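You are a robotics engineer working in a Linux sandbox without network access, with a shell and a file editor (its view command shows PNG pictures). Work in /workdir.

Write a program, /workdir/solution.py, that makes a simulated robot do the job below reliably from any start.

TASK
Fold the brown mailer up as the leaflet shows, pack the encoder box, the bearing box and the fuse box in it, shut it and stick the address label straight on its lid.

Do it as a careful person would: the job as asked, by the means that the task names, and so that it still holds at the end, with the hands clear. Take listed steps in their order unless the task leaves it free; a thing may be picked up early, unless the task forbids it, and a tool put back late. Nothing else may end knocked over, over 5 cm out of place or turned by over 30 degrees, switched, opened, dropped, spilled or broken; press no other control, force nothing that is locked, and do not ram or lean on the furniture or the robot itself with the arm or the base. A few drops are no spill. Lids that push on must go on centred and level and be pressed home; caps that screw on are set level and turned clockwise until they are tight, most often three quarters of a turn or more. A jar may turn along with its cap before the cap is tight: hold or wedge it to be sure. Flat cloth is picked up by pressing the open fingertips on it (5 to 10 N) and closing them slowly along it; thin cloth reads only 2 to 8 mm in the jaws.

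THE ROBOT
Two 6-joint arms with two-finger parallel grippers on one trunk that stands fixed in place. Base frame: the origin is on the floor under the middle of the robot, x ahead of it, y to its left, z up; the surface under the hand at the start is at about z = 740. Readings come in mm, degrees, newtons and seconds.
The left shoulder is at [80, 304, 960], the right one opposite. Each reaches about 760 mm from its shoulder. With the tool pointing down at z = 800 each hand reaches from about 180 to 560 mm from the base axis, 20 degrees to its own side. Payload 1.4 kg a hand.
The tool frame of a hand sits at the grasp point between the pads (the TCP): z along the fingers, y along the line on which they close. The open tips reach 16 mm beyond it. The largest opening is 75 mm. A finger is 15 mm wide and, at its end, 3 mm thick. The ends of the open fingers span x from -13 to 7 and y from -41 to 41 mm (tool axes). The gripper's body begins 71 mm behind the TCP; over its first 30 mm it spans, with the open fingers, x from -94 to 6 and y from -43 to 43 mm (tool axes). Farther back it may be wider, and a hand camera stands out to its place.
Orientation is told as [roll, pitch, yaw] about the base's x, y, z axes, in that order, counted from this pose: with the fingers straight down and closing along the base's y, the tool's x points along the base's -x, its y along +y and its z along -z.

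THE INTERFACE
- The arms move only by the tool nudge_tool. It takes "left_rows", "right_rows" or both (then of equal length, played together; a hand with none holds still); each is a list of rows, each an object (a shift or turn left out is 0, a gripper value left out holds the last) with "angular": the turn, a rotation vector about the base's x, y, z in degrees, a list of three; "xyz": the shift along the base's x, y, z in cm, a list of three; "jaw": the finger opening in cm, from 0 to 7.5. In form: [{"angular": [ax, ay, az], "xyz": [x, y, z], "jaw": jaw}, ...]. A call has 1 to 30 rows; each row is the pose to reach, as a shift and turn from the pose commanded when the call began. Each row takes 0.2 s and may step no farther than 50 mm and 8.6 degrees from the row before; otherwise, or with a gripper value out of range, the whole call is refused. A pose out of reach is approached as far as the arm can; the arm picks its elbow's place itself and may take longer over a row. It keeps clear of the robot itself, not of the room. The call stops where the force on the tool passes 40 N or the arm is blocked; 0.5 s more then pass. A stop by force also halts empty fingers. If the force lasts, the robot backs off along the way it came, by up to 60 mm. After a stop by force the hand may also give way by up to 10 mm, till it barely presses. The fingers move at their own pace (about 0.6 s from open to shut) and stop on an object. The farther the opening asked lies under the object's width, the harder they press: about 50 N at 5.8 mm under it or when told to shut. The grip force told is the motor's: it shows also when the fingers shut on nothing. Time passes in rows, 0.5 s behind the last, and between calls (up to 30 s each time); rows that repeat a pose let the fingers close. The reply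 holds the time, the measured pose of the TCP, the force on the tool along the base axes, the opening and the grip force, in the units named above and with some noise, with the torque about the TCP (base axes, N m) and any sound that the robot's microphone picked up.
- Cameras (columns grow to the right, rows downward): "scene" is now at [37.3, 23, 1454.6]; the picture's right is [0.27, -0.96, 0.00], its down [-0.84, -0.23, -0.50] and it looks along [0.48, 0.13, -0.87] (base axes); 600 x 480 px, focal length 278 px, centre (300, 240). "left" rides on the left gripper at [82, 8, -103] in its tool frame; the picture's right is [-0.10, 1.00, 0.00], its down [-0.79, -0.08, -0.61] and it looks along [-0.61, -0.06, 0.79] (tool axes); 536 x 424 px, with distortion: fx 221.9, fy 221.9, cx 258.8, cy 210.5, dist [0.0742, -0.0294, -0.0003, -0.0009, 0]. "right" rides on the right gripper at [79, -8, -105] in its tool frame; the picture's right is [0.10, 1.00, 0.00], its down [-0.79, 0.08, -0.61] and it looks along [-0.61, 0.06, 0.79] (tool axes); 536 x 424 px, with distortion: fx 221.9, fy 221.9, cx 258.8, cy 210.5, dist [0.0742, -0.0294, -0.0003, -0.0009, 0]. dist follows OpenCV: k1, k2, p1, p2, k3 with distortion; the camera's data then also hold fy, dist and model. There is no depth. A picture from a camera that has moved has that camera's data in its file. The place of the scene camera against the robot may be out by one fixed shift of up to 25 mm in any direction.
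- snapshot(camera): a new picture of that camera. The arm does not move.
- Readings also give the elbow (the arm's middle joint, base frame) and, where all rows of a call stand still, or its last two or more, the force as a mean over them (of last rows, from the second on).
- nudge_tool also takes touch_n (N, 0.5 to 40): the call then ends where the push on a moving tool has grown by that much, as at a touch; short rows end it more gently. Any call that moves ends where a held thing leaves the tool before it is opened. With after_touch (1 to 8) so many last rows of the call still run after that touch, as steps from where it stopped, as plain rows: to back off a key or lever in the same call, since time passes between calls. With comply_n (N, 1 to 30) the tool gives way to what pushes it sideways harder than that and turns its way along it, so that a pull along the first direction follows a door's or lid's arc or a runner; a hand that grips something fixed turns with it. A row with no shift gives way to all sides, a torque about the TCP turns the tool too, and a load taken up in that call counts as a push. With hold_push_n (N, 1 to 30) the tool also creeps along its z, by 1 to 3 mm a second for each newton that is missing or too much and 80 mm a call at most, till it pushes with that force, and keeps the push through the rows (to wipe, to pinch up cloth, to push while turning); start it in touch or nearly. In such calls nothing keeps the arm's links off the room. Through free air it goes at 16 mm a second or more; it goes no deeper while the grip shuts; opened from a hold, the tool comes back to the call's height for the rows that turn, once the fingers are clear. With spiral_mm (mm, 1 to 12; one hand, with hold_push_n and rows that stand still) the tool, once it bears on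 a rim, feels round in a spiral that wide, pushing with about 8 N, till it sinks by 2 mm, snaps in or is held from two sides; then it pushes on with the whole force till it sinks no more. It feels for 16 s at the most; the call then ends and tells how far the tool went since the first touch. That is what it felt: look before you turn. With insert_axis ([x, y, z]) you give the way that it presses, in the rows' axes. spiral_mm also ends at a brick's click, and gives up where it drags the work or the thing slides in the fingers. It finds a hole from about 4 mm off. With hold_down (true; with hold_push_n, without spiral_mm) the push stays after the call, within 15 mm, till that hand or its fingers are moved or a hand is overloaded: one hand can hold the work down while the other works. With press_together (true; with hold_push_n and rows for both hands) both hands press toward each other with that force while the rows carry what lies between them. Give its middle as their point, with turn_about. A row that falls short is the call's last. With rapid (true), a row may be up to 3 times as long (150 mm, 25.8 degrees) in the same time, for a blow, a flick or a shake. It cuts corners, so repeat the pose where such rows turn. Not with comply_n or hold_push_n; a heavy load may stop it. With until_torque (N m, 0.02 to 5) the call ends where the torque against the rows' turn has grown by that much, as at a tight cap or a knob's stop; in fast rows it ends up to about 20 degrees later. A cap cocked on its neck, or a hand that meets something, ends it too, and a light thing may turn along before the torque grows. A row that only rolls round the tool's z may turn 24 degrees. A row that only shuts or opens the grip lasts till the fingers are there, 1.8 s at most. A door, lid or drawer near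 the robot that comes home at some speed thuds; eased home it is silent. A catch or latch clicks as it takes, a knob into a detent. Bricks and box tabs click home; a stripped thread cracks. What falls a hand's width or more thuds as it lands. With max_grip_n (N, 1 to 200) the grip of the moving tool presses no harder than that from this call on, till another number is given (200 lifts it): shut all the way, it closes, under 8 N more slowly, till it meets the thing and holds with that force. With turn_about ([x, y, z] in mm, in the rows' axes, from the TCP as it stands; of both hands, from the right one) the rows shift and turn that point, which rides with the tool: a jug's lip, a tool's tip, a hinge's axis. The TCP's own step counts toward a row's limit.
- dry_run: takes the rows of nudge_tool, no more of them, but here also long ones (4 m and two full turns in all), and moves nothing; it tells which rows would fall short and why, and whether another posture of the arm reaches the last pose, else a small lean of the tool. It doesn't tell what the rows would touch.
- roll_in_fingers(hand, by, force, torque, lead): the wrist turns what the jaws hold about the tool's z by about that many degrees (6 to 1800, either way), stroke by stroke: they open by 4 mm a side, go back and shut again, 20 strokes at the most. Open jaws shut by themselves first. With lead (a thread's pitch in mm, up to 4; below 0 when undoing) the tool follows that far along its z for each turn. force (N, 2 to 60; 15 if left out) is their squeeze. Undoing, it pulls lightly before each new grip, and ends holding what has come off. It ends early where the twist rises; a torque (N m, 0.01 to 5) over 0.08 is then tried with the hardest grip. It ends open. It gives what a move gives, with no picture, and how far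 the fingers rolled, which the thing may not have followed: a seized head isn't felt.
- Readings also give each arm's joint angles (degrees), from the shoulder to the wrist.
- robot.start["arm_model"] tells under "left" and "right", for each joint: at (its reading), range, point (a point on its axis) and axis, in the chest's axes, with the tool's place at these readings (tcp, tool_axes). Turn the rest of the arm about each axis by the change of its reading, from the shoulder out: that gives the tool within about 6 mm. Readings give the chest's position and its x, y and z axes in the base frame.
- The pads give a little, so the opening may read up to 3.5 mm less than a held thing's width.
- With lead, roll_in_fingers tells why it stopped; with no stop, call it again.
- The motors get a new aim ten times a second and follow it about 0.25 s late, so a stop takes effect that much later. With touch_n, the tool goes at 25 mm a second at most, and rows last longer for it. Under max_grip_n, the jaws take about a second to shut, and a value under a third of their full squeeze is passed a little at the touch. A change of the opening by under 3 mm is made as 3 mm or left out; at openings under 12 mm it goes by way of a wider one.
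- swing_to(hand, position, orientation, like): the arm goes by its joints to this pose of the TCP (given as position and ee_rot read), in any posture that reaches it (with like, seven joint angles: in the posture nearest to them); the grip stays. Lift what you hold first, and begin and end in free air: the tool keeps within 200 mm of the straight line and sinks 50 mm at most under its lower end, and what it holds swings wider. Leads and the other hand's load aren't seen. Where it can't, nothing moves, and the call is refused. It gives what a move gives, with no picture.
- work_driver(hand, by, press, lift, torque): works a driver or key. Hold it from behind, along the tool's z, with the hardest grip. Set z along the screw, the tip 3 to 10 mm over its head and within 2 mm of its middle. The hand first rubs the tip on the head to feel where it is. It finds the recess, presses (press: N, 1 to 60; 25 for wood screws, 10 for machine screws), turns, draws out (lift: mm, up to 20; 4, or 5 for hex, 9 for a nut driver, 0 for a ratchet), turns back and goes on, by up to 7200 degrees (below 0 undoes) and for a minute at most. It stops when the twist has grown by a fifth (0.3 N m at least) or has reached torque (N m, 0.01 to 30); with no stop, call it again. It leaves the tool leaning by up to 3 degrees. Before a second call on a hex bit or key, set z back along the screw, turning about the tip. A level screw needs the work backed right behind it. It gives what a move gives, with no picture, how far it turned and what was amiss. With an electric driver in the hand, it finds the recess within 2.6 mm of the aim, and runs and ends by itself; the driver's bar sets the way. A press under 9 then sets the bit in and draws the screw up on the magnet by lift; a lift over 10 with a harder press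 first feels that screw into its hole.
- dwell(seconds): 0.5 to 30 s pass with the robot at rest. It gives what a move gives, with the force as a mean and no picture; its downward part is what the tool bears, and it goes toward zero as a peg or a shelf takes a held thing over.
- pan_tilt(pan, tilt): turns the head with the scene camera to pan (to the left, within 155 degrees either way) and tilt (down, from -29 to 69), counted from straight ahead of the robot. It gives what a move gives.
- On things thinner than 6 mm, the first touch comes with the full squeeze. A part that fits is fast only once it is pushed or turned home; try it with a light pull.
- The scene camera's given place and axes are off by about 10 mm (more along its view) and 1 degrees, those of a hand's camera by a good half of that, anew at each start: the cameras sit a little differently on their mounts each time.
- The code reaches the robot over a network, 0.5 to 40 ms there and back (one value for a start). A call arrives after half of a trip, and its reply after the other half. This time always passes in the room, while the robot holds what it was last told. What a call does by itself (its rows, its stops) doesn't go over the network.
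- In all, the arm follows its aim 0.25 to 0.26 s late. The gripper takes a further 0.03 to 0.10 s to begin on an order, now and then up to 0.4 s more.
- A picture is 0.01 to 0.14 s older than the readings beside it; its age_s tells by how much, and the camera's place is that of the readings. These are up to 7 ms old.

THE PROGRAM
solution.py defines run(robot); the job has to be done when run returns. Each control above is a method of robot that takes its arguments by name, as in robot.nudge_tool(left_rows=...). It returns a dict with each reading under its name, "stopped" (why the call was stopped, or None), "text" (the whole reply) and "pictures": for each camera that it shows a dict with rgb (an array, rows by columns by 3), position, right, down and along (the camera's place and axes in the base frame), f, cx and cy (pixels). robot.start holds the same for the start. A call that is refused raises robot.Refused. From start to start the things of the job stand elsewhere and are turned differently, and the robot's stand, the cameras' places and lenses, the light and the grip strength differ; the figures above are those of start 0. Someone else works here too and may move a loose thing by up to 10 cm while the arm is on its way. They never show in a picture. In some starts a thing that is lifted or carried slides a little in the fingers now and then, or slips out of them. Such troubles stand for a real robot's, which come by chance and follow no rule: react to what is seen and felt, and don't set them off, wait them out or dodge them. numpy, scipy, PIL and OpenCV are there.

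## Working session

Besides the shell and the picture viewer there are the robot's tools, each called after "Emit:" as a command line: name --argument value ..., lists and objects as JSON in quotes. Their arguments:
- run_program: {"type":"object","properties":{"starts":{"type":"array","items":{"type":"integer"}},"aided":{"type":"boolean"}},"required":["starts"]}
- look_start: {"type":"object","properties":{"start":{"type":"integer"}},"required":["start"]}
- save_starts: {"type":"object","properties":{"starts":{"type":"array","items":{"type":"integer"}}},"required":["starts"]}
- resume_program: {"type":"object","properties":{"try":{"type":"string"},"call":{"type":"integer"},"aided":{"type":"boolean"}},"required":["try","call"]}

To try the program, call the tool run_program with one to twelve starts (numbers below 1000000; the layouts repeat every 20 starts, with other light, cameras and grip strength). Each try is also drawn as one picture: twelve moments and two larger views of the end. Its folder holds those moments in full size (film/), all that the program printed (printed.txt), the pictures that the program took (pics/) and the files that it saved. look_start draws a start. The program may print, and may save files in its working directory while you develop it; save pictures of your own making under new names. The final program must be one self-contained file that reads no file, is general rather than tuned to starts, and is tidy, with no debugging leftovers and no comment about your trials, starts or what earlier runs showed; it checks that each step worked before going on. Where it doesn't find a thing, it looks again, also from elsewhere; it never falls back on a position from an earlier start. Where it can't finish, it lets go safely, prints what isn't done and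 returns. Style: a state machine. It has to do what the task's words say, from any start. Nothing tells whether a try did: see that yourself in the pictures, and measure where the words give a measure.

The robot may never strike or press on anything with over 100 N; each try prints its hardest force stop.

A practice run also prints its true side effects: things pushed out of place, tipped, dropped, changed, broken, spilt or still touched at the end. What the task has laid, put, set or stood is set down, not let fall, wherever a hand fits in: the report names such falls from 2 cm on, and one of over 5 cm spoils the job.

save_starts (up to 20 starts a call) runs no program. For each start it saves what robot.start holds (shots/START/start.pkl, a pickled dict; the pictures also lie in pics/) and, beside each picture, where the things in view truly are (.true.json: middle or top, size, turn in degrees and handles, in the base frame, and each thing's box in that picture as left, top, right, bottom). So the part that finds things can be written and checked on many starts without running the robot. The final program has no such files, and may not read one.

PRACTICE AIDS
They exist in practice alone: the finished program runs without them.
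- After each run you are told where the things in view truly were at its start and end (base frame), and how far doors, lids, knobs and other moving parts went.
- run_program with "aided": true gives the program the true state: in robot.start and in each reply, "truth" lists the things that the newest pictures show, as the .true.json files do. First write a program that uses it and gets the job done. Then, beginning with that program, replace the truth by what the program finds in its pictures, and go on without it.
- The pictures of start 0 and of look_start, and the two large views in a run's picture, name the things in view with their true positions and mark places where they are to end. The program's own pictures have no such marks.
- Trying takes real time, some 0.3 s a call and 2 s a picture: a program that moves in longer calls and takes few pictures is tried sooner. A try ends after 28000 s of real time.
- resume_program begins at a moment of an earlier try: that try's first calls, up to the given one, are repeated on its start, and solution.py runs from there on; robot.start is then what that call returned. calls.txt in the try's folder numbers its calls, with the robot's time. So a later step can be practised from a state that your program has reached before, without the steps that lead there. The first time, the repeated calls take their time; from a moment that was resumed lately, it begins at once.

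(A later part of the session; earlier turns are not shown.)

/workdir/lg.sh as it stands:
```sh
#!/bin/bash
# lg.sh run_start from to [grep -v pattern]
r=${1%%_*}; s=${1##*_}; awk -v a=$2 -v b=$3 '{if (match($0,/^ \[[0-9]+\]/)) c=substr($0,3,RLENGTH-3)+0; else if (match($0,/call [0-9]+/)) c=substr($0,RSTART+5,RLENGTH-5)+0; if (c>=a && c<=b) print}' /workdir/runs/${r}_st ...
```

```bash
cd /workdir; cat src/g_scene.py src/h_plan.py
```

```text
# ------------------------------------------------- the table and what is on it

CELL = 5.0
CELLS = np.stack(np.meshgrid(np.arange(0, 1100, CELL), np.arange(-1000, 1000, CELL), [0.0], indexing="ij"), -1)[:, :, 0]
GOODS = {"encoder box": (85, 52, 16), "bearing box": (75, 48, 16), "fuse box": (65, 42, 16)}
LABEL, FEEDER, FEEDER_BEHIND = (55, 72, 0), (120, 118, 75), 47.0
LABEL_LEVEL = TABLE + FEEDER[2]


def top_view(view, image, z):
    return sample(image.astype(np.float32), view.project(CELLS + Z * z), 0)


def cell_of(points):
    return tuple(np.clip(((points[..., i] - CELLS[0, 0, i]) / CELL + 0.5).astype(int), 0, CELLS.shape[i] - 1) for i in (0, 1))


def best_place(layers, step):
    """The place (x, y, yaw) at which the least of the layers' means is highest; a layer is a top view and points on it."""
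    best = -np.inf, None
    for yaw in range(-180, 180, step):
        means = []
        for raster, points in layers:
            cells = np.round(points @ turn(Z * yaw)[:2, :2].T / CELL).astype(int)
            half = np.abs(cells).max()
            kernel = np.zeros((2 * half + 1,) * 2, np.float32)
            kernel[tuple((cells + half).T)] = 1
            means.append(cv2.filter2D(raster, -1, kernel / kernel.sum(), borderType=cv2.BORDER_CONSTANT))
        score = np.min(means, 0)
        if score.max() > best[0]:
            best = score.max(), np.r_[CELLS.reshape(-1, 3)[score.argmax(), :2], yaw]
    return best


def patch(width, depth, centre=(0, 0)):
    return np.mgrid[-width / 2:width / 2:4, -depth / 2:depth / 2:4].reshape(2, -1).T + centre


class Block:
    """An upright cuboid; its pose is at the middle of its underside."""

    def __init__(self, size, place, level=TABLE):
        self.size, self.place, self.level = np.array(size, float), np.array(place, float), level
        self.pose = flat_pose(place[0], place[1], level, place[2])
        self.top = level + size[2]
        self.corners = self.pose((np.array(list(np.ndindex(2, 2, 2))) - [0.5, 0.5, 0]) * size)

    def gap(self, points):
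        """How far points lie from it, seen from above."""
        beyond = np.abs((points - self.pose.p) @ self.pose.R[:, :2]) - self.size[:2] / 2
        return np.linalg.norm(np.maximum(beyond, 0), axis=-1) + np.minimum(beyond.max(-1), 0)

    def outline(self, view):
        return cv2.convexHull(view.project(self.corners).astype(np.float32))[:, 0]

    def edge(self, view, contrast):
        """By how much the contrast drops along its outline, and the share of the outline that is in view."""
        corners = self.outline(view)
        sides = np.roll(corners, -1, 0) - corners
        points = (corners + sides * np.linspace(0.08, 0.92, 14)[:, None, None]).reshape(-1, 2)
        outward, lengths = np.tile(unit(sides[:, ::-1] * [1, -1] + 1e-9), (14, 1)), np.tile(np.linalg.norm(sides, axis=1), 14)
        weights = lengths * (sample(view.open, points, 0) == 1)
        drop = sample(contrast, points - 1.5 * outward, 0) - sample(contrast, points + 1.5 * outward, 0)
        return drop @ weights / (weights.sum() + 0.1 * lengths.sum()), weights.sum() / lengths.sum()

    def fitted(self, view, contrast, reach):
        """Moved to where its outline suits the picture best; from close by, its size tells its distance too."""
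        best, sight = self, self.pose.p - view.pose.p
        ways = np.vstack([np.eye(4)[:3], np.insert(unit(sight), 2, 0) * 2])[:3 + (np.linalg.norm(sight) < 280)]
        for step in reach * 0.5 ** np.arange(6):
            blurred = cv2.GaussianBlur(contrast, (0, 0), 0.3 + step * view.f[0] / np.linalg.norm(sight) / 2)
            for _ in range(4):
                tries = [best] + [Block(self.size, best.place + step * way[:3], best.level + step * way[3]) for way in np.r_[ways, -ways]]
                best = max(tries, key=lambda block: block.edge(view, blurred)[0] - (abs(block.level - self.level) > 18))
                if best is tries[0]:
                    break
        return best


def colourfulness(view, name):
    """How strongly each pixel shows a box's colour: yellow, blue or red. Table and card show none of them."""
    r, g, b = np.moveaxis(view.soft * (view.shade / view.light / (0.4 + 0.6 * view.shade))[..., None], -1, 0)
    yellow, red = (g - b) - 1.3 * np.abs(r - g), (r - g) - 0.8 * np.abs(g - b)
    excess = {"encoder box": 1.3 * yellow, "bearing box": 0.75 * (b - r) - 0.12 * (r + b) / 2, "fuse box": red}[name]
    return np.clip(excess * 5 - 0.15, 0, 1)


def find_box(view, name, level=TABLE, near=None):
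    """The box that a view shows best, perhaps near a point, or None."""
    size, contrast = GOODS[name], colourfulness(view, name) * view.open
    labels = cv2.connectedComponents(cv2.dilate((contrast > 0.3).astype(np.uint8), np.ones((3, 3))))[1]
    sticker = patch(0.55 * size[0], 0.55 * size[1]) @ np.eye(3)[:2] + Z * size[2]
    found = []
    for i in 1 + np.nonzero(np.bincount(labels.ravel())[1:] > 60)[0]:
        ground = view.on_level(np.argwhere((labels == i) & (contrast > 0.3))[:, ::-1], level + 0.7 * size[2])
        middle, extent, yaw = cv2.minAreaRect(ground[:, :2].astype(np.float32))
        if 35 < max(extent) < 1.5 * size[0] and (near is None or np.linalg.norm(middle - near[:2]) < 160):
            for guess in (yaw, yaw + 90):
                box = Block(size, (*middle, guess), level).fitted(view, contrast, 6)
                drop, seen = box.edge(view, contrast)
                white = sample(view.shade * (1 - contrast), view.project(box.pose(sticker)), 0)
                found.append((drop * (seen > 0.55) * min(np.percentile(white, 75) / 0.6, 1), box))
    score, box = max(found, key=lambda each: each[0], default=(0, None))
    if box: box.score = score
    return box if score > 0.2 else None


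def find_label(view):
    """The label on its feeder, or None."""
    white = np.clip(3 * view.shade - 1.3, 0, 1) * (view.tint < -0.1) * view.open
    dark = (view.tint < -0.45) * (view.shade < 0.65) * view.open
    around = patch(FEEDER[0] - 14, FEEDER[1] - 14, (0, FEEDER_BEHIND))
    around = around[(np.abs(around) > np.array(LABEL[:2]) / 2 + 5).any(1)]
    score, place = best_place([(top_view(view, white, LABEL_LEVEL), patch(LABEL[0] - 4, LABEL[1] - 4)),
                               (top_view(view, dark, LABEL_LEVEL), around)], 6)
    return Block(LABEL, place, LABEL_LEVEL).fitted(view, np.clip(view.shade, 0.3, 0.9), 4) if score > 0.55 else None


def feeder_under(label):
    return Block(FEEDER, (*label.pose([0, FEEDER_BEHIND, 0])[:2], label.place[2]))


def find_blank(view):
    """The flat blank, or None."""
    card = np.clip(1.5 - 2 * np.abs(view.tint - 1), 0, 1) * (view.shade > 0.5) * view.open
    points = np.argwhere(PANEL_MAP[::8, ::8] >= 0)[:, ::-1] * 4.0 - 300
    score, place = best_place([(top_view(view, card, TABLE + CARD), points)], 6)
    return Mailer(place) if score > 0.5 else None


def signed_distance(mask):
    """For each cell, how far it lies outside the masked ones."""
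    far = lambda cells: cv2.distanceTransform(cells.astype(np.uint8), cv2.DIST_L2, 5)
    return (np.where(mask, 0.5 - far(mask), far(~mask) - 0.5) * CELL).clip(-999, 999)


class Table:
    """The table's top and what stands on it, from a view of it all."""

    TALLEST = 300.0

    def __init__(self, view, blank, label, boxes):
        known = cv2.resize(blank.silhouette(view).astype(np.uint8), view.light.shape[::-1])
        for block in [label, feeder_under(label), *boxes.values()]:
            cv2.fillConvexPoly(known, np.round(block.outline(view)).astype(np.int32), 1)
        known = np.maximum(cv2.dilate(known, np.ones((13, 13))), view.open < 1)
        tint = cv2.GaussianBlur(view.tint, (0, 0), 1)
        bare = top_view(view, (np.abs(tint) < 0.21) & (view.shade > 0.3) & (view.open == 1), TABLE) > 0.5
        labels = cv2.connectedComponents(cv2.morphologyEx(bare.astype(np.uint8), cv2.MORPH_OPEN, np.ones((4, 4))))[1]
        sizes = np.bincount(labels.ravel()) * (np.arange(labels.max() + 1) > 0)
        corners = cv2.boxPoints(cv2.minAreaRect(np.argwhere(sizes[labels] > 0.12 * sizes.max())[:, ::-1].astype(np.float32)))
        top = cv2.fillConvexPoly(np.zeros(bare.shape, np.uint8), np.round(corners).astype(np.int32), 1)
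        self.inside = -signed_distance(top > 0)
        strange = (self.inside > 25) & ~bare & (top_view(view, known, TABLE) < 0.5)
        self.clutter = signed_distance(cv2.morphologyEx(strange.astype(np.uint8), cv2.MORPH_OPEN, np.ones((4, 4))) > 0)
        self.update(label, boxes)

    def update(self, label, boxes):
        """Notes where the label and the loose boxes are."""
        self.label, self.boxes = label, boxes
        self.layers = [(self.clutter, TABLE + self.TALLEST)]
        for blocks in ([label, feeder_under(label)], list(boxes.values())):
            if blocks:
                gaps = [block.gap(CELLS) for block in blocks]
                self.layers.append((np.min(gaps, 0), max(block.top for block in blocks)))

    def support(self, points):
        """How far points lie inside the table's edge."""
        return self.inside[cell_of(points)]

    def clearance(self, points):
        """How far points keep off all that stands on the table, the mailer aside."""
        cells = cell_of(points)
        return np.min([np.maximum(gaps[cells], points[..., 2] - top) for gaps, top in self.layers], 0)

# ------------------------------------------------------ where to look from

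SIGHT = unit([-0.3, 0, 0.95])       # in tool axes, the middle of what a hand's camera sees beyond the fingers
TILTS = np.mgrid[-40:41:8, -40:41:8, -30:31:30].reshape(3, -1).T
HAND = np.vstack(hand_parts(60))


def vantage(rig, arm, target, axes, distance):
    """The free pose nearest to the given tool axes and distance from which a hand's camera sees a point."""
    tries = [(tilt, far) for tilt in TILTS for far in (-30, 0, 40, 80, 130, 190)]
    tilts, fars = map(np.array, zip(*tries))
    R = Rotation.from_rotvec(tilts, degrees=True).as_matrix() @ axes
    places = target - R @ SIGHT * (distance + fars[:, None]) - R @ arm.mount.p
    cloud = lambda points: places[:, None] + np.einsum("nij,kj->nki", R, points)
    lack = (np.maximum(5 - arm.margin(Pose(places, R)), 0) + np.maximum(15 - trunk_gap(cloud(BULK)), 0)
            + np.maximum(35 - rig.table.clearance(cloud(HAND)).min(1), 0) + np.maximum(TABLE + 75 - places[:, 2], 0))
    cost = 50 * lack + np.linalg.norm(tilts * [1, 1, 0.5], axis=1) + np.abs(fars) / 4
    obstacles, best = rig.obstacles(arm), np.argsort(cost)[:150]
    for i in best:
        if (hand_gap(Pose(places[i], R[i]), 75, obstacles[:, :3]) - obstacles[:, 3]).min() > 35:
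            return Pose(places[i], R[i])
    return Pose(places[best[0]], R[best[0]])


def facing(heading, tilt):
    """Tool axes with which a hand's camera looks out along a heading, the fingers tilted that way."""
    way = np.array([cosd(heading), sind(heading), 0])
    return tool_axes(way * sind(tilt) - Z * cosd(tilt), -way)


def parked(arm):
    return Pose([255, -520 * arm.link.sign, 950], facing(35 * arm.link.sign, 0))


# ------------------------------------------------ where to put the mailer

GRID_STEP = np.array([15, 15, 10])
PLACES = np.mgrid[215:591:15, -210:271:15, -180:180:10].astype(float)
PLACES_SHAPE, PLACES = PLACES.shape[1:], PLACES.reshape(3, -1).T
HOPELESS, REGRIP = 8000.0, 300.0        # costs are reckoned in millimetres of way


def yielded(step):
    """Roughly the pose that has to be commanded for a step's push."""
    twist = np.cross(step.pose.R @ WRIST_TO_TCP / 1000, step.push) / STIFFNESS[-1]
    return step.pose.nudged(np.r_[2 * step.push + np.cross(twist, step.pose.R @ WRIST_TO_TCP), np.degrees(twist)])


def thinned(poses, mm, deg):
    kept = []
    for pose in poses:
        if not any(np.linalg.norm(pose.p - k.p) < mm and np.trace(pose.R.T @ k.R) > 1 + 2 * cosd(deg) for k in kept):
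            kept.append(pose)
    return kept


class Sketch:
    """Stands in for the rig and only notes the steps that some work takes."""

    class Hand:
        def __init__(self, side):
            self.side, self.steps, self.width = side, [], 0.0

    def __init__(self, work, mailer):
        self.left, self.right = self.Hand("left"), self.Hand("right")
        self.first, self.clicks = None, 0
        work(self, mailer)

    go, other = Rig.go, Rig.other

    def reach(self, arm, pose, jaw=None, settle=0):
        self.first = self.first or (arm.side, pose, jaw)
        self.play({arm: [Step(pose, jaw)]})

    def play(self, paths, settle=0, **options):
        for arm, steps in paths.items():
            for step in steps:
                arm.width = arm.width if step.jaw is None else step.jaw
                arm.steps.append(step)
            arm.pose = arm.goal = steps[-1].pose

    def wait(self, seconds):
        pass

    def expect(self, arm, least, most):
        pass


def placed(places, points):
    """Points of the mailer's frame for each of many places (x, y, yaw)."""
    c, s = cosd(places[:, 2:]), sind(places[:, 2:])
    x, y, z = np.asarray(points, float).T
    return np.stack([places[:, :1] + c * x - s * y, places[:, 1:2] + s * x + c * y, z + 0 * c], -1)


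def at_origin(mailer):
    return Mailer((0, 0, 0), mailer.angles)


def shortfall(value, wanted):
    """Nought where a value is as wanted, one where it is zero, and more below that."""
    return np.maximum(1 - value / wanted, 0) ** 2


def reach_left(arm, poses, places):
    """For each place of the mailer, the degrees that the arm has to spare over some poses in its frame."""
    spare = np.full(len(places), 30.0)
    turns = Rotation.from_euler("z", places[:, 2:], degrees=True).as_matrix()
    for pose in poses:
        live = np.nonzero(spare > 0)[0]
        margin = arm.margin(Pose(placed(places[live], [pose.p])[:, 0], turns[live] @ pose.R))
        spare[live] = np.min([spare[live], margin, 2 + trunk_gap(placed(places[live], pose(BULK))) / 2.5], 0)
    return spare


def shape_cost(table, mailer, places):
    """How badly the mailer suits each place: by coming near other things, the robot or the table's edge."""
    outline = at_origin(mailer).locate(CORNERS, CORNER_PANEL)
    points = placed(places, outline)
    shelf = np.minimum(np.maximum(points[..., 0] - 150, TABLE + 50 - points[..., 2]), points[..., 0] - 50)
    room = np.minimum(table.clearance(points), shelf).min(1)
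    support = table.support(placed(places, [outline.mean(0), np.zeros(3)])).min(1)
    return 1500 * (shortfall(room, 30) + shortfall(support - 30, 45))


def work_cost(rig, work, mailer, places):
    """How badly each place suits some work: for the arms' reach, the hands' room and the table's support."""
    sketch, cost = Sketch(work, at_origin(mailer)), np.zeros(len(places))
    for arm, steps in ((rig.left, sketch.left.steps), (rig.right, sketch.right.steps)):
        if steps:
            spare = reach_left(arm, thinned([yielded(step) for step in steps] + [step.pose for step in steps], 14, 6), places)
            cost += np.where(spare > 0, 1500 * shortfall(spare, 7), HOPELESS)
            live = places[cost < HOPELESS]
            cloud = np.vstack([pose(HAND) for pose in thinned([step.pose for step in steps], 30, 15)])
            room = rig.table.clearance(placed(live, cloud)).min(1)
            pressed = [step.pose(TIP) for step in steps if step.push[2] < -2 and step.pose(TIP)[2] < TABLE + 10] + [np.zeros(3)]
            support = rig.table.support(placed(live, pressed[::3] + pressed[-1:])).min(1)
            cost[cost < HOPELESS] += 1500 * (shortfall(room, 20) + shortfall(support, 25))
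    return cost


# ---------------------------------------------------- getting it there

class Drag:
    """Slides the flat blank under the closed fingers of both hands."""

    SPOTS = np.mgrid[-230:231:20, -110:271:20, 0:1].reshape(3, -1).T.astype(float)
    FORCE = 6.0

    def __init__(self, rig):
        self.rig = rig

    def works(self, places):
        return np.ones(len(places), bool)

    def spots(self, mailer):
        """Points well inside the panels that lie flat, and clear of those that don't."""
        flat = np.nonzero(mailer.axes[:, 2, 2] > cosd(4))[0]
        depth = cv2.distanceTransform(np.isin(PANEL_MAP, flat).astype(np.uint8), cv2.DIST_L2, 5) / 2
        spots = self.SPOTS[depth[tuple(((self.SPOTS[:, 1::-1] + 300) * 2).astype(int).T)] > 15]
        standing = at_origin(mailer).skin()
        standing = standing[standing[:, 2] > TABLE + 40]
        return spots[cdist(spots[:, :2], standing[:, :2]).min(1, initial=999) > 70] + Z * (TABLE + CARD)

    def tools(self, arm, tips):
        """The tool's poses over some points: as upright as the reach allows, for a leaning finger digs in when pushed."""
        out = (tips - arm.link.root) * [1, 1, 0]
        back = np.interp(np.linalg.norm(out, axis=-1, keepdims=True), (430, 520, 620), (0, 13, 36))
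        R = Rotation.from_rotvec((np.cross(unit(out), Z) * back).reshape(-1, 3), degrees=True).as_matrix()
        R = R.reshape(*tips.shape, 3) @ turn(X * 10 * arm.link.sign) @ FINGERS_DOWN
        return Pose(tips - R @ TIP, R)

    def choose(self, mailer, places):
        """For each hand the spot that suits a way best, or None."""
        spots, table, merits = self.spots(mailer), self.rig.table, []
        tracks = placed(places, spots)
        for arm in self.rig.arms.values():
            tools = self.tools(arm, tracks)
            cloud = lambda points: tools.p[..., None, :] + np.einsum("...ij,kj->...ki", tools.R, points)
            spare = [table.support(tracks) / 3 - 4, trunk_gap(cloud(BULK)) / 3, table.clearance(cloud(HAND)).min(-1) / 3 - 2]
            spare += [arm.margin(Pose(tools.p + Z * up, tools.R)) - 2 for up in (-15, 60)]
            merits.append(np.min(spare, (0, 1)).clip(None, 10))
        dx, dy = np.moveaxis(tracks[:, :, None, :2] - tracks[:, None, :, :2], -1, 0)
        apart = np.maximum(dy - 120, np.minimum(np.abs(dx) - 215, dy + 20)).min(0)
        merit = np.minimum(np.minimum(merits[0][:, None], merits[1]), apart / 8) + np.minimum(apart, 160) / 1000
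        pair = np.unravel_index(merit.argmax(), merit.shape)
        if merit[pair] > 1:
            return dict(zip(self.rig.arms.values(), spots[list(pair)]))

    def slide(self, mailer, places):
        """Goes as much of the way as one setting of the fingers allows; returns the place reached, or None."""
        places = places[:1 + np.nonzero(np.abs(places[:, 2] - places[0, 2]) <= 62)[0].max()]
        while not (spots := self.choose(mailer, places)):
            if len(places) <= 2:
                return None
            places = places[:max(2, len(places) * 3 // 4)]
        rig, down = self.rig, -Z * self.FORCE
        tracks = {arm: [self.tools(arm, tip) for tip in placed(places, [spot])[:, 0]] for arm, spot in spots.items()}
        for arm, track in tracks.items():
            rig.reach(arm, track[0].shifted(35 * Z), 0)
        rig.play({arm: line(arm.goal, track[0].shifted(12 * Z)) + line(track[0].shifted(12 * Z), track[0], mm=6)
                  + [Step(track[0], push=down)] for arm, track in tracks.items()}, 1)
        felt = {arm: Z * (arm.pose.p[2] - track[0].p[2] - 1) for arm, track in tracks.items()}
        rig.play({arm: [Step(b.shifted(felt[arm]), push=down + (b.p - a.p) / (np.linalg.norm(b.p - a.p) + 1) * self.FORCE * 0.55)
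                        for a, b in zip(track, track[1:])] for arm, track in tracks.items()}, 1)
        rig.play({arm: [Step(arm.pose, push=down)] * 2 + [Step(arm.pose)] + line(arm.pose, arm.pose.shifted(Z * 60))
                  for arm in tracks})
        return places[-1]


class WallGrip:
    """Slides the mailer by an upright wall."""

    def __init__(self, rig, arm, pose):
        self.rig, self.arm, self.pose, self.entry = rig, arm, pose, pose.shifted(50 * Z)

    def works(self, places):
        pose = self.pose.shifted(Z * (TABLE + CARD))
        good = reach_left(self.arm, [pose.shifted(-10 * Z), self.entry.shifted(Z * (TABLE + CARD))], places) > 5
        good[good] = self.rig.table.clearance(placed(places[good], pose(HAND))).min(1) > 15
        return good

    def take(self, mailer):
        take_wall(self.rig, self.arm, mailer.pose * self.pose)

    def leave(self, mailer):
        leave_wall(self.rig, self.arm)

    def slide(self, mailer, places):
        self.take(mailer)
        self.rig.play({self.arm: [Step(Mailer(place).pose * self.pose, push=-2 * Z) for place in places[1:]]}, 1)
        self.rig.expect(self.arm, 0.3, 14)
        self.leave(Mailer(places[-1], mailer.angles))
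        return places[-1]


class FrontPinch(WallGrip):
    """Slides the mailer by its leaning front wall, which stands upright meanwhile."""

    def __init__(self, rig, arm, camera_side):
        self.rig, self.arm, self.camera_side = rig, arm, camera_side
        bench, down = self.bench(Mailer((0, 0, 0))), -Z * (TABLE + CARD)
        self.pose, self.entry = bench.hand(ray(90) * 33, 0).shifted(down), bench.hand(ray(50) * 38, 10).shifted(down + 60 * Z)

    def bench(self, mailer):
        bench = Bench(self.rig, mailer, (-30, -HALF_DEPTH), -Y, self.camera_side * X)
        bench.arm = self.arm
        return bench

    def take(self, mailer):
        bench, angle = self.bench(mailer), mailer[FRONT]
        at = lambda angle, lean, width: bench.step(ray(angle) * 38, lean, jaw=width)
        bench.enter(at(angle, 10, 60), drop=60, jaw=60)
        bench.play([at(*row) for row in blend([(angle, 10, 60), (80, 10, 8), (80, 10, 0)], 4)], 2)
        bench.play([Step(at(a, 90 - a, 0).pose.shifted(-5 * Z), push=-3 * Z) for a in (83, 87, 90)])

    def leave(self, mailer):
        bench = self.bench(mailer)
        rows = blend([(90, 0, 0), (90, 0, 15), (80, 25, 15), (50, 70, 15)], 3)      # the wall's spring sets the mailer back
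        bench.play([bench.step(ray(a) * 33 - (short, 0), 0, jaw=width) for a, width, short in rows])
        bench.rise(70)


def grips_for(rig, mailer):
    """The ways in which the hands can move the mailer in its present shape."""
    locked = [s for s in (-1, 1) if mailer["inner", s] > 70 and mailer["outer", s] > 70]
    both = [(arm, s) for arm in rig.arms.values() for s in (-1, 1)]
    if mailer["lid"] > 70:
        return []
    if len(locked) == 2 and mailer[FRONT] > 70:
        return [WallGrip(rig, arm, front_grip(s)) for arm, s in both]
    if locked:
        return [WallGrip(rig, arm, wall_grip(side, s)) for arm, s in both for side in locked]
    return [FrontPinch(rig, arm, s) for arm, s in both] if mailer[FRONT] > 32 else [Drag(rig)]


@functools.cache
def neighbours():
    """The pairs of neighbouring PLACES and the way between them."""
    index, pairs = np.arange(len(PLACES)).reshape(PLACES_SHAPE), []
    for offset in np.array(list(np.ndindex(3, 3, 3))[:13]) - 1:
        a, b = index.ravel(), np.roll(index, offset, (0, 1, 2)).ravel()
        near = (np.abs(PLACES[a, :2] - PLACES[b, :2]) <= GRID_STEP[:2]).all(1)
        pairs.append((a[near], b[near], np.full(near.sum(), np.linalg.norm(offset * [15, 15, 25]))))
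    return [np.concatenate(column) for column in zip(*pairs)]


def way_to(rig, mailer, goal_cost):
    """The cheapest way to a good place: its whole cost, the first grip and the places along which that leads."""
    grips, count, edges = grips_for(rig, mailer), len(PLACES), []
    if not grips:
        return np.inf, None, None
    a, b, length = neighbours()
    risk = shape_cost(rig.table, mailer, PLACES)
    for layer, grip in enumerate(grips, 1):
        good = grip.works(PLACES)
        both, nodes = good[a] & good[b], np.nonzero(good)[0]
        edges.append((a[both] + layer * count, b[both] + layer * count, (length * (1 + (risk[a] + risk[b]) / 300))[both]))
        edges.append((nodes, nodes + layer * count, np.full(len(nodes), REGRIP / 2)))
    rows, columns, weights = map(np.concatenate, zip(*edges))
    off = PLACES - mailer.place
    start = np.linalg.norm(np.c_[off[:, :2], wrap(off[:, 2])] / GRID_STEP, axis=1).argmin()
    graph = coo_matrix((weights, (rows, columns)), shape=(count * (len(grips) + 1),) * 2)
    far, before, _ = dijkstra(graph, False, start + count * np.arange(1, len(grips) + 1), True, min_only=True)
    total = far[:count] + goal_cost + risk + REGRIP / 2
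    if np.isinf(total.min()):
        return np.inf, None, None
    path = [total.argmin()]
    while before[path[0]] >= 0:
        path.insert(0, before[path[0]])
    held = np.array(path[:[node < count for node in path].index(True)])
    places = np.vstack([mailer.place, PLACES[held[len(held) > 1:] % count]])
    places[:, 2] = np.unwrap(places[:, 2], period=360)
    for _ in range(3):
        places[1:-1] = (places[:-2] + 2 * places[1:-1] + places[2:]) / 4
    return total.min(), grips[held[0] // count - 1], np.vstack([places[0], blend(places, 2)])
```

```bash
cd /workdir; cat src/dev.py vt.py ed.py
```

```text
import pickle, os, glob, gzip, inspect, time, traceback, sys
np.set_printoptions(precision=1, suppress=True, linewidth=220)
def truth(o): return {t['name'].replace('brown mailer ',''):t for t in o.get('truth',[])}
SHORT={'front wall':'F','back wall':'B','lid':'Lid','tuck flap':'T'}
for s_ in SIDES:
    for a_,b_ in (('outer wall','o'),('wall top','t'),('inner wall','i'),('front ear','fe'),('back ear','be'),('lid wing','w')): SHORT[f'{s_} {a_}']=s_[0].upper()+b_
TRUE={('wall',-1):'front wall',('wall',1):'back wall','lid':'lid','tuck':'tuck flap'}
for s_,n_ in((-1,'left'),(1,'right')): TRUE.update({('outer',s_):n_+' outer wall',('top',s_):n_+' wall top',('inner',s_):n_+' inner wall',('ear',s_,-1):n_+' front ear',('ear',s_,1):n_+' back ear',('wing',s_):n_+' lid wing'})
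LOG=[None]; DEV=dict(stop=None,touch=False,abort=False,hook=None)
def log(*a):
    if LOG[0]: print(*a,file=LOG[0],flush=True)
def say(*a): print(*a); log(*a)
class Counting:
    def __init__(s,robot,n=0): s._r=robot; s.n=n; s.start=robot.start; s.Refused=robot.Refused; s.last=robot.start; s.T=truth(robot.start); s.clock=robot.start['clock']
    def __getattr__(s,name):
        f=getattr(s._r,name)
        def call(**k):
            s.n+=1
            try: o=f(**k)
            except s.Refused as e: log('   REFUSED',s.n,str(e)[:200]); raise
            s.last=o; s.T.update(truth(o)); s.clock=o.get('clock',s.clock)
            for ln in o['text'].split('\n'):
                if any(w in ln.lower() for w in('sound','click','thud','heard')): log('   SOUND',s.n,ln[:100])
                if 'short' in ln: log('   SHORT',s.n,ln[:160])
            if o.get('stopped'): log('   STOP',s.n,o['stopped'][:160])
            return o
        return call
def true_mailer(rig):
    t=rig.robot.T
    if 'brown mailer' not in t: return None
    m=t['brown mailer']; A=np.zeros(len(PANELS))
    for n,k in TRUE.items():
        if k in t: A[INDEX[n]]=t[k]['now']
    M=Mailer([*m['centre'][:2],m['yaw']],A); M.tilt=m['tilt']; return M
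def shape(m,old=None): return f'M{np.round(m.place)} '+(f't{m.tilt:.0f} ' if getattr(m,'tilt',0)>.9 else '')+' '.join(f'{SHORT[k]}={m[n]:.0f}' for n,k in TRUE.items() if abs(m[n]-(old[n] if old else 0))>.9)
class Pk(pickle.Pickler):
    def persistent_id(s,o):
        if isinstance(o,Counting): return 'ROBOT'
        return o.__name__ if isinstance(o,type) and globals().get(o.__name__) is o and o.__module__==Pose.__module__ else None
    def reducer_override(s,o):
        if isinstance(o,View):
            d={k:v for k,v in vars(o).items() if not(isinstance(v,np.ndarray) and v.size>999)}; d['mask']=np.packbits(o.open>0,axis=1) if hasattr(o,'open') else None
            return object.__new__,(View,),d
        if isinstance(o,np.ndarray) and o.shape==CELLS.shape[:2]: return np.asarray,(np.round(o).astype('i2').tolist(),'f4')
        return NotImplemented
class Unp(pickle.Unpickler):
    def persistent_load(s,n): return None if n=='ROBOT' else globals()[n]
def dump(o,f):
    with gzip.open(f,'wb',1) as h: Pk(h).dump(o)
def undump(f):
    try: return Unp(gzip.open(f,'rb')).load()
    except gzip.BadGzipFile: return Unp(open(f,'rb')).load()
def checkpoint(job,name):
    rig=job.rig; r=rig.robot; rig.reply={k:v for k,v in rig.reply.items() if k!='pictures'}; p=rig.reply
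    dump((job,r.T),f'ck_{r.n}_{name}.pkl'); print(r.n,name,r.clock,*p['left_position'],*p['right_position'],file=open('cks.txt','a'))
def restore(robot):
    st=robot.start; best=None
    for f in sorted(glob.glob('/workdir/runs/*/cks.txt'),key=os.path.getmtime,reverse=True)[:40]:
        for ln in open(f):
            w=ln.split(); e=np.abs(np.array(w[3:],float)-np.r_[st['left_position'],st['right_position']]).max()+min(abs(st['clock']-float(w[2])),5)/3
            if best is None or e<best[0]-.1: best=e,os.path.dirname(f)+f'/ck_{w[0]}_{w[1]}.pkl',int(w[0])
    print('restored',best[1],round(best[0],1)); job,T=undump(best[1]); r=Counting(robot,best[2]); r.T={**T,**r.T}; job.rig.robot=r; job.rig.take(st); job.tries.clear(); return job
_g=np.array([(u,v,-1.5) for u in np.arange(-243,244,5.) for v in np.arange(-119,276,5.)]); _o=PANEL_MAP[((_g[:,1]+300)*2).astype(int),((_g[:,0]+300)*2).astype(int)]
FINE,FINE_PANEL=np.vstack([_g[_o>=0],RIM]),np.r_[_o[_o>=0],RIM_PANEL]
def touching(m,pose,w,lim=2):
    q=pose.inv()(m.locate(FINE,FINE_PANEL)); out=[]
    for nm,h in zip(('f-','f+','body','wrist','cam'),hand_faces(round(w))):
        d=(q@h[:,:3].T+h[:,3]).max(1)-1.5
        for i in np.unique(FINE_PANEL[d<lim]):
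            k=np.nonzero(FINE_PANEL==i)[0]; k=k[d[k].argmin()]
            out.append(f"{nm}:{SHORT[TRUE[PANELS[i].name]] if i else 'floor'}{d[k]:.0f}"+(f"@{q[k].round().astype(int).tolist()}".replace(' ','') if nm[0]=='f' and q[k][2]<5 else ''))
    return ' '.join(out)
def wrapped(cls,name):
    def deco(f):
        old=getattr(cls,name); setattr(cls,name,lambda self,*a,**k:f(old,self,*a,**k))
    return deco
@wrapped(Rig,'play')
def _(old,rig,paths,settle=0,**k):
    f=sys._getframe(2)
    while f.f_code.co_name in('play','go','<lambda>','_'): f=f.f_back
    tag=f.f_code.co_name+('<'+f.f_back.f_code.co_name if f.f_code.co_name in('reach','press','let_go') else '')
    low=min(a.margin(s.pose) for a,st in paths.items() for s in st)
    try: old(rig,paths,settle,**k)
    finally:
        t=true_mailer(rig); m=rig.mailer
        if m:
            here=Mailer(m.place+(t.place-rig.t0.place),t.angles) if t and getattr(rig,'t0',None) else m
            shown=getattr(rig,'shown',None); changed=t and (shown is None or np.abs(np.r_[t.place-shown.place,t.angles-shown.angles]).max()>.95)
            if not tag.startswith('reach') or changed or low<0:
                log(f' [{rig.robot.n}] {tag}: '+''.join(f'{a.side[0]}{here.pose.inv()(a.pose(TIP)).round().astype(int).tolist()} e{(a.pose.minus(a.goal)[:3]@m.pose.R).round().astype(int).tolist()} w{a.width:.1f} {"F"+str(a.force.round().astype(int).tolist())+" " if np.linalg.norm(a.force)>14 else ""}'.replace(', ',',') for a in paths)+(f'LOW{low:.0f} ' if low<0 else '')+(shape(t,shown) if changed else '')+(''.join(f' |{a.side[0]} '+touching(here,a.pose,a.width) for a in paths) if t else ''))
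            if changed: rig.shown=t
@wrapped(Rig,'look')
def _(old,rig,arm):
    v=old(rig,arm); v.pic=f'{rig.robot.n}_{arm.side}'; v.white=arm.white; return v
@wrapped(Rig,'overview')
def _(old,rig):
    v=old(rig); v.pic=f'{rig.robot.n}_scene'; v.white=rig.white; return v
@wrapped(Rig,'resync')
def _(old,rig,arm):
    old(rig,arm); log('   resync',arm.side)
@wrapped(Route,'__init__')
def _(old,r,arm,start,end,w,w2,*a):
    old(r,arm,start,end,w,w2,*a); p=[r.penalty(x,y,w2 if i else w) for i,(x,y) in enumerate(zip(r.poses,r.poses[1:]))]
    if max(p)>0 or r.ends[1][2]<0: log('   ROUTE',arm.side,'penalty',np.round(p),'ends',np.round([e[2] for e in r.ends]))
@wrapped(Job,'fitted')
def _(old,job,views,guesses,spreads,shift=3.0):
    rig=job.rig; t=true_mailer(rig); dump((views,guesses,spreads,shift,t),f'fit_{rig.robot.n}.pkl'); fit=old(job,views,guesses,spreads,shift); m=fit.mailer
    if t:
        d=m.place-t.place; d[2]=wrap(d[2]); rig.t0=Mailer(t.place+0,t.angles); rig.t0.place[2]=m.place[2]-d[2]; rig.t0.place[2]=t.place[2]
        log(f' [{rig.robot.n}] SEE {len(views)}v {fit.agreeing}/{fit.expected} d{d} '+' '.join(f'{SHORT[k]}={m[n]:.0f}/{t[n]:.0f}'+'!'*int(abs(m[n]-t[n])>4) for n,k in TRUE.items() if abs(m[n]-t[n])>2 or (n in spreads and spreads[n]>5)))
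    else: log(f' [{rig.robot.n}] SEE {len(views)}v {fit.agreeing}/{fit.expected} {shape(m)}')
    return fit
@wrapped(Job,'sight_blank')
def _(old,job):
    old(job); t=true_mailer(job.rig); log('   cal miss',np.array([s.miss for s in job.sightings]),'blank',job.rig.mailer.place,t and t.place)
    for a in job.rig.arms.values(): log('   ',a.errors)
_way=way_to
def way_to(rig,m,goal):
    c,g,p=_way(rig,m,goal); log(f'   WAY cost {c:.0f} best goal {goal.min():.0f}@{PLACES[goal.argmin()]}',g and (type(g).__name__,getattr(g,'arm',rig.left).side,getattr(g,'pose',Pose()).p),g and p[-1]); return c,g,p
_fb=find_box
def find_box(view,name,level=TABLE,near=None):
    b=_fb(view,name,level,near)
    if 'scene' not in getattr(view,'pic','scene') and JOB:
        t=JOB[0].rig.robot.T.get(name); log('   box',view.pic,name,b and (b.place,round(b.level),round(float(b.score),2)),t and (t['centre'],t['yaw'],t['tilt']))
    return b
JOB=[]
for _n in [n for n in STATES]:
    def _mk(n):
        @wrapped(Job,n)
        def _(old,job):
            name=n+(str(job.fold_number) if n=='fold' else str(len(job.packed)) if n=='pack' else ''); r=job.rig.robot
            if r.n: checkpoint(job,name)
            t=true_mailer(job.rig); log(f'== {name} {FOLDS[job.fold_number].name if n=="fold" else ""} call {r.n} t={r.clock:.0f} real={time.time()-T0[0]:.0f} {t and shape(t)}')
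            if DEV['stop'] and name==DEV['stop']: raise SystemExit
            try: return old(job)
            except (Trouble,r.Refused) as e:
                log('!! TROUBLE',name,e)
                if DEV['abort']: print('TROUBLE',name,e); raise SystemExit
                raise
    _mk(_n)
T0=[0]
def run(robot):
    LOG[0]=open('log.txt','w'); T0[0]=time.time()
    job=Job(Counting(robot)) if robot.start['clock']==0 else restore(robot); JOB.append(job)
    try:
        if DEV['hook']: DEV['hook'](job)
        job.run()
    except SystemExit: pass
    except Exception: say(traceback.format_exc()[-900:])
    t=true_mailer(job.rig); say('END',job.state,job.fold_number,len(job.packed),f't={job.rig.robot.clock:.0f}',t and shape(t))
from solution import *
import json,time,sys
def lv(f):
    f=f.replace('.png','').replace('.json',''); d=json.load(open(f+'.json')); d['rgb']=cv2.imread(f+'.png')[...,::-1].copy(); return View(d)
def last(k=-1): return sorted(glob.glob('/workdir/runs/*'))[k]
def sheet(ims,cols,out='v/a.png',scale=1):
    h=max(i.shape[0] for i in ims); w=max(i.shape[1] for i in ims)
    ims=[np.pad(i,((0,h-i.shape[0]),(0,w-i.shape[1]),(0,0))) for i in ims]
    while len(ims)%cols: ims.append(ims[0]*0)
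    S=np.vstack([np.hstack(ims[i:i+cols]) for i in range(0,len(ims),cols)])
    cv2.imwrite(out,cv2.resize(S,None,fx=scale,fy=scale,interpolation=cv2.INTER_AREA if scale<1 else cv2.INTER_CUBIC)[...,::-1])
def gam(i,g=.7): return (255*(i/255.)**g).astype('u1')
def pic(f,crop=(130,90,470,360)):
    im=gam(cv2.imread(f)[...,::-1])
    if 'scene' in f: im=cv2.resize(im[crop[1]:crop[3],crop[0]:crop[2]],(536,424),interpolation=cv2.INTER_CUBIC)
    else: im=im[::-1,::-1]
    im=np.ascontiguousarray(im); cv2.putText(im,os.path.basename(f)[:-4],(4,416),0,.55,(255,255,0),2); return im
if __name__=='__main__':
    # vt.py run from to [cols] [scale]
    a=sys.argv; d=last() if a[1]=='.' else glob.glob(f'/workdir/runs/{a[1]}*')[0]
    fs=[f for f in sorted(glob.glob(d+'/pics/*.png'),key=lambda f:int(os.path.basename(f).split('_')[0])) if int(a[2])<=int(os.path.basename(f).split('_')[0])<=int(a[3])]
    print(len(fs)); sheet([pic(f) for f in fs],int(a[4]) if len(a)>4 else 3,scale=float(a[5]) if len(a)>5 else .8)
def tru(s):
    o={}
    for c in('left','right','scene'):
        d=json.load(open(f'/workdir/shots/{s}/pics/000_{c}.true.json')); o.update({t['name']:t for t in d['things']})
    return o
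def picmap(d):
    """call number -> picture file, by the order of the snapshots"""
    fs=sorted(glob.glob(d+'/pics/*.png'),key=lambda f:(int(os.path.basename(f).split('_')[0]),f))
    calls=[ln.split() for ln in open(d+'/calls.txt')]; sn=[int(c[0]) for c in calls if c[3]=='snapshot']
    return dict(zip(sn[::-1],fs[::-1]))
def rd(r): return glob.glob(f'/workdir/runs/{r.split("_")[0]}_start{r.split("_")[1]}')[0]
def job_at(d,c):
    fs=[(int(os.path.basename(f).split('_')[1]),f) for f in glob.glob(d+'/ck_*.pkl')]; return undump(max(x for x in fs if x[0]<=c)[1])
def hand_view(d,c,job):
    f=picmap(d)[c]; v=lv(f); side='left' if 'left' in f else 'right'; arm=job.rig.arms[side]; v.balance(arm.white)
    arm.q=arm.link.inverse(v.pose*arm.mount.inv()); arm.command=arm.link.forward(arm.q); v.pose=arm.camera(arm.joints,arm.errors); return v,arm
def sub(f,a,b,n=1):
    p=f'/workdir/src/{f}' if '/' not in f else f; s=open(p).read()
    assert s.count(a)>=1, ('missing',f,a[:70]); assert n==0 or s.count(a)==n, ('count',s.count(a),a[:70]); open(p,'w').write(s.replace(a,b))
def between(f,a,b,new):
    p=f'/workdir/src/{f}'; s=open(p).read(); i=s.index(a); j=s.index(b,i+1) if b else len(s); open(p,'w').write(s[:i]+new+s[j:])
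```

```bash
cd /workdir; W=200 ./lg.sh 152_5 602 700 | tail -42; echo; W=200 ./lg.sh 152_1 36 70 | head -30; grep -rh "would" runs/*/printed.txt | sort | uniq -c | sort -rn | head -8 | cut -c1-300
```

```text
 [620] slide: r[30,-47,51] e[4,1,1] w2.8 M[381 42 -51] |r f-:F-0 f+:F-0
 [621] leave_wall: r[30,-46,96] e[0,0,1] w33.7 
 [626] SEE 3v 1148/1277 d[3 1.1 0.5] F=88/90 Li=97/90! Lfe=87/89 Lbe=87/89 Lw=86/83 Rt=86/88 Ri=94/91 Rfe=85/89 Rbe=87/89
 [630] SEE 2v 593/666 d[2.5 0.6 0.2] Li=97/90! Lfe=87/89 Lbe=87/89 Lw=86/83 Rt=86/88 Ri=94/91 Rfe=85/89 Rbe=87/89
 [632] shut: l[-2,156,156] e[-2,0,2] w69.7 
 [633] shut: l[-3,101,160] e[-3,-3,-1] w69.7 M[381 42 -51] B=90 Lid=-33 T=78 |l f-:T-0
 [634] shut: l[-3,68,149] e[-3,-2,-3] w69.8 M[381 42 -51] Lid=-18 T=94 |l f-:T-0
 [635] shut: l[-3,58,138] e[-3,4,2] w69.9 M[381 42 -51] Lid=-13 T=109 |l f-:T0
 [636] shut: l[-3,52,127] e[-3,3,-2] w65.6 M[381 42 -51] Lid=-8 T=126 |l f-:T0
 [637] shut: l[-2,35,136] e[-2,0,2] w38.3 M[380 42 -51] Lid=-4 T=123 |l f-:T0 f+:Lid0
 [638] shut: l[-3,15,130] e[-2,-2,3] w38.3 M[380 40 -51] Lid=14 T=122 |l f-:T0 f+:Lid1
 [639] shut: l[-3,-4,116] e[-1,-3,4] w38.3 M[381 40 -51] Lid=34 Lt=91 Li=89 Lw=88 |l f-:T0 f+:Lid0
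 [640] shut: l[-2,-13,104] e[-1,-4,4] w38.4 M[381 40 -51] Lid=47 |l f-:T0 f+:Lid0
 [641] shut: l[-2,-18,92] e[1,-3,4] w38.4 M[383 40 -51] Lid=58 |l f-:T0 f+:Lid0
 [642] shut: l[-1,-23,95] e[3,4,6] w50.0 M[386 41 -50] Lid=55 T=111 |l f+:Lid1
 [643] shut: l[-1,-31,89] e[3,4,1] w62.2 M[386 41 -50] Lid=66 T=107 |l f+:Lid0
 [644] shut: l[-1,-37,89] e[3,8,1] w74.4 M[386 41 -50] Lid=71 T=105 |l f+:Lid1
 [645] shut: l[-1,-39,81] e[3,7,2] w74.3 M[386 41 -50] Lid=82 T=97 |l f+:Lid1
 [646] shut: l[-1,-40,76] e[3,7,3] w74.3 M[386 41 -50] Lid=89 T=91 |l f+:Lid1
 [647] shut: l[-1,-39,74] e[1,7,0] w74.4 M[384 42 -50] Lid=92 T=88 |l f+:Lid2
 [648] rise: l[6,-41,140] e[5,5,7] w74.2 M[382 44 -50] Lid=90 T=90
 [653] SEE 3v 1224/1272 d[2.5 0.6 -0.2] Li=97/89! Lfe=87/89 Lbe=87/89 Rt=86/88 Ri=94/91 Rfe=85/89! Rbe=87/89 Rw=89/92
== label call 653 t=1158 real=1965 M[382 44 -50] F=89 B=91 Lid=90 T=90 Lo=90 Lt=91 Li=89 Lfe=89 Lbe=89 Lw=89 Ro=90 Rt=88 Ri=91 Rfe=89 Rbe=89 Rw=92
 [654] SEE 1v 502/505 d[2.2 0.5 -0.1] Li=97/89! Lfe=87/89 Lbe=87/89 Rt=86/88 Ri=94/91 Rfe=85/89! Rbe=87/89 Rw=89/92
 [661] take_label: r[362,-341,80] e[0,0,-1] w36.7 
 [662] take_label: r[363,-342,81] e[2,0,0] 
 [663] take_label: r[349,-357,140] e[0,1,0] 
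elf.refine(reach)
 ~~~~~~~~~~~^^^^^^^
 File "solution.py", line 855, in refine
 self.contours = [c.match(view, reach) for c, view in zip(expected, views)]
 ~~~~~~~^^^^^^^^^^^^^
 File "solution.py", line 774, in match
 brown, tint, shade, free = (sample(image, strips, 0) for image in (view.brown, view.tint, view.shade, view.open))
 ^^^^^^^^^^^^^^^^^^^^^^^^
 File "solution.py", line 774, in <genexpr>
 brown, tint, shade, free = (sample(image, strips, 0) for image in (view.brown, view.tint, view.shade, view.open))
 ~~~~~~^^^^^^^^^^^^^^^^^^
 File "solution.py", line 601, in sample
 values = cv2.remap(image, grid[..., 0], grid[..., 1], cv2.INTER_LINEAR, borderValue=(outside,) * 4)
cv2.error: OpenCV(4.12.0) /io/opencv/modules/imgproc/src/imgwarp.cpp:1703: error: (-215:Assertion failed) !_map1.empty() in function 'remap'
END label 13 3 t=1176 M[382 44 -50] F=89 B=91 Lid=90 T=90 Lo=90 Lt=91 Li=89 Lfe=89 Lbe=89 Lw=89 Ro=90 Rt=88 Ri=91 Rfe=89 Rbe=89 Rw=92

== clear call 36 t=57 real=87 M[427 -65 126] 
 box 38_left encoder box (array([255.4, 376.1, 119.5]), 743, 0.85) ([253.0, 381.0, 748.0], 120.0, 0)
 SHORT 39 left hand out of reach, approached as far as the arm can: row 4 (row 4: the arm would meet the robot's body; short by 9.0 mm and 0.0 degrees)
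 [39] take_box: l[462,-119,36] e[0,0,0] w74.9 
!! TROUBLE clear a move was cut short (out of reach)
 SHORT 40 left hand out of reach, approached as far as the arm can: row 1 (row 1: the arm would meet the robot's body; short by 3.0 mm and 1.0 degrees)
 [40] free_hands: l[462,-119,36] e[0,0,0] w74.9 
 ROUTE left penalty [2939 28048 0] ends [20 20]
 SHORT 41 left hand out of reach, approached as far as the arm can: row 10 (row 10: joint 6 at its end (1 is at the shoulder); short by 2.0 mm and 7.0 degrees)
 [41] reach<watch: l[324,-24,139] e[0,0,0] w74.9 LOW-63 
== clear call 41 t=75 real=109 M[427 -65 126] 
 box 45_left encoder box (array([256.2, 375 , 119 ]), 743, 0.82) ([253.0, 381.0, 748.0], 120.0, 0)
 [46] take_box: l[461,-119,34] e[-1,1,5] w74.9 
 SHORT 47 left hand out of reach, approached as far as the arm can: row 1 (row 1: the arm would meet the robot's body; short by 4.0 mm and 1.0 degrees)
 [47] take_box: l[461,-119,34] e[0,0,0] w74.9 
!! TROUBLE clear a move was cut short (out of reach)
 SHORT 48 left hand out of reach, approached as far as the arm can: row 1 (row 1: the arm would meet the robot's body; short by 5.0 mm and 0.0 degrees)
 [48] free_hands: l[461,-119,33] e[0,0,0] w74.9 
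 ROUTE left penalty [3406 30366 0] ends [20 20]
 SHORT 49 left hand out of reach, approached as far as the arm can: row 13 (row 13: joint 6 at its end (1 is at the shoulder); short by 3.0 mm and 7.0 degrees)
 [49] reach<watch: l[370,-8,146] e[0,0,0] w74.9 LOW-60 
== clear call 49 t=96 real=140 M[427 -65 126] 
 SHORT 50 left hand out of reach, approached as far as the arm can: row 12 (row 12: joint 4 at its end (1 is at the shoulder); short by 8.0 mm and 3.0 degrees)
!! TROUBLE clear a move was cut short (out of reach)
 resync left
 [57] SEE 3v 940/961 d[-2.7 -5.3 -0.8] 
END clear 0 0 t=108 M[427 -65 126] 
      4 call cut short: None ["right hand out of reach, approached as far as the arm can: row 1 (row 1: the arm would meet the robot's body; short by 14.0 mm and 1.0 degrees)"]
      3 call cut short: None ["right hand out of reach, approached as far as the arm can: row 1 (row 1: the arm would meet the robot's body; short by 19.0 mm and 1.0 degrees)"]
      3 call cut short: None ["right hand out of reach, approached as far as the arm can: row 1 (row 1: the arm would meet the robot's body; short by 13.0 mm and 1.0 degrees)"]
      2 call cut short: None ['left hand out of reach, approached as far as the arm can: row 1 (row 1: the arm would meet the other arm; short by 17.0 mm and 7.0 degrees)']
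      1 right hand would fall short: row 2 (row 2: joint 4 at its end (1 is at the shoulder); short by 415.0 mm and 0.0 degrees; no clear posture reaches the last pose from here)
      1 left hand would fall short: row 18, 19, 20, 21, 22, 23, 24, 25, 26, 27, 28, 29, 30 (row 18: the arm would meet the robot's body; short by 12.0 mm and 0.0 degrees; no clear posture reaches the last pose from here) {'stopped': None, 'left hand would fall short': "row 18, 19, 20, 21, 22, 23, 24
      1 left hand would fall short: row 13, 14, 15, 16, 17, 18, 19, 20, 21, 22, 23, 24, 25, 26 (row 13: the arm would meet the robot's body; short by 4.0 mm and 0.0 degrees; no clear posture reaches the last pose from here)
      1 left hand would fall short: row 1, 22, 23, 24, 25, 26 (row 1: joint 4 at its end (1 is at the shoulder); short by 11.0 mm and 2.0 degrees; no clear posture reaches the last pose from here; it does with the tool turned by [0.0, 22.0, 20.0] degrees about the base axes) {'stopped': None, 'left 
```

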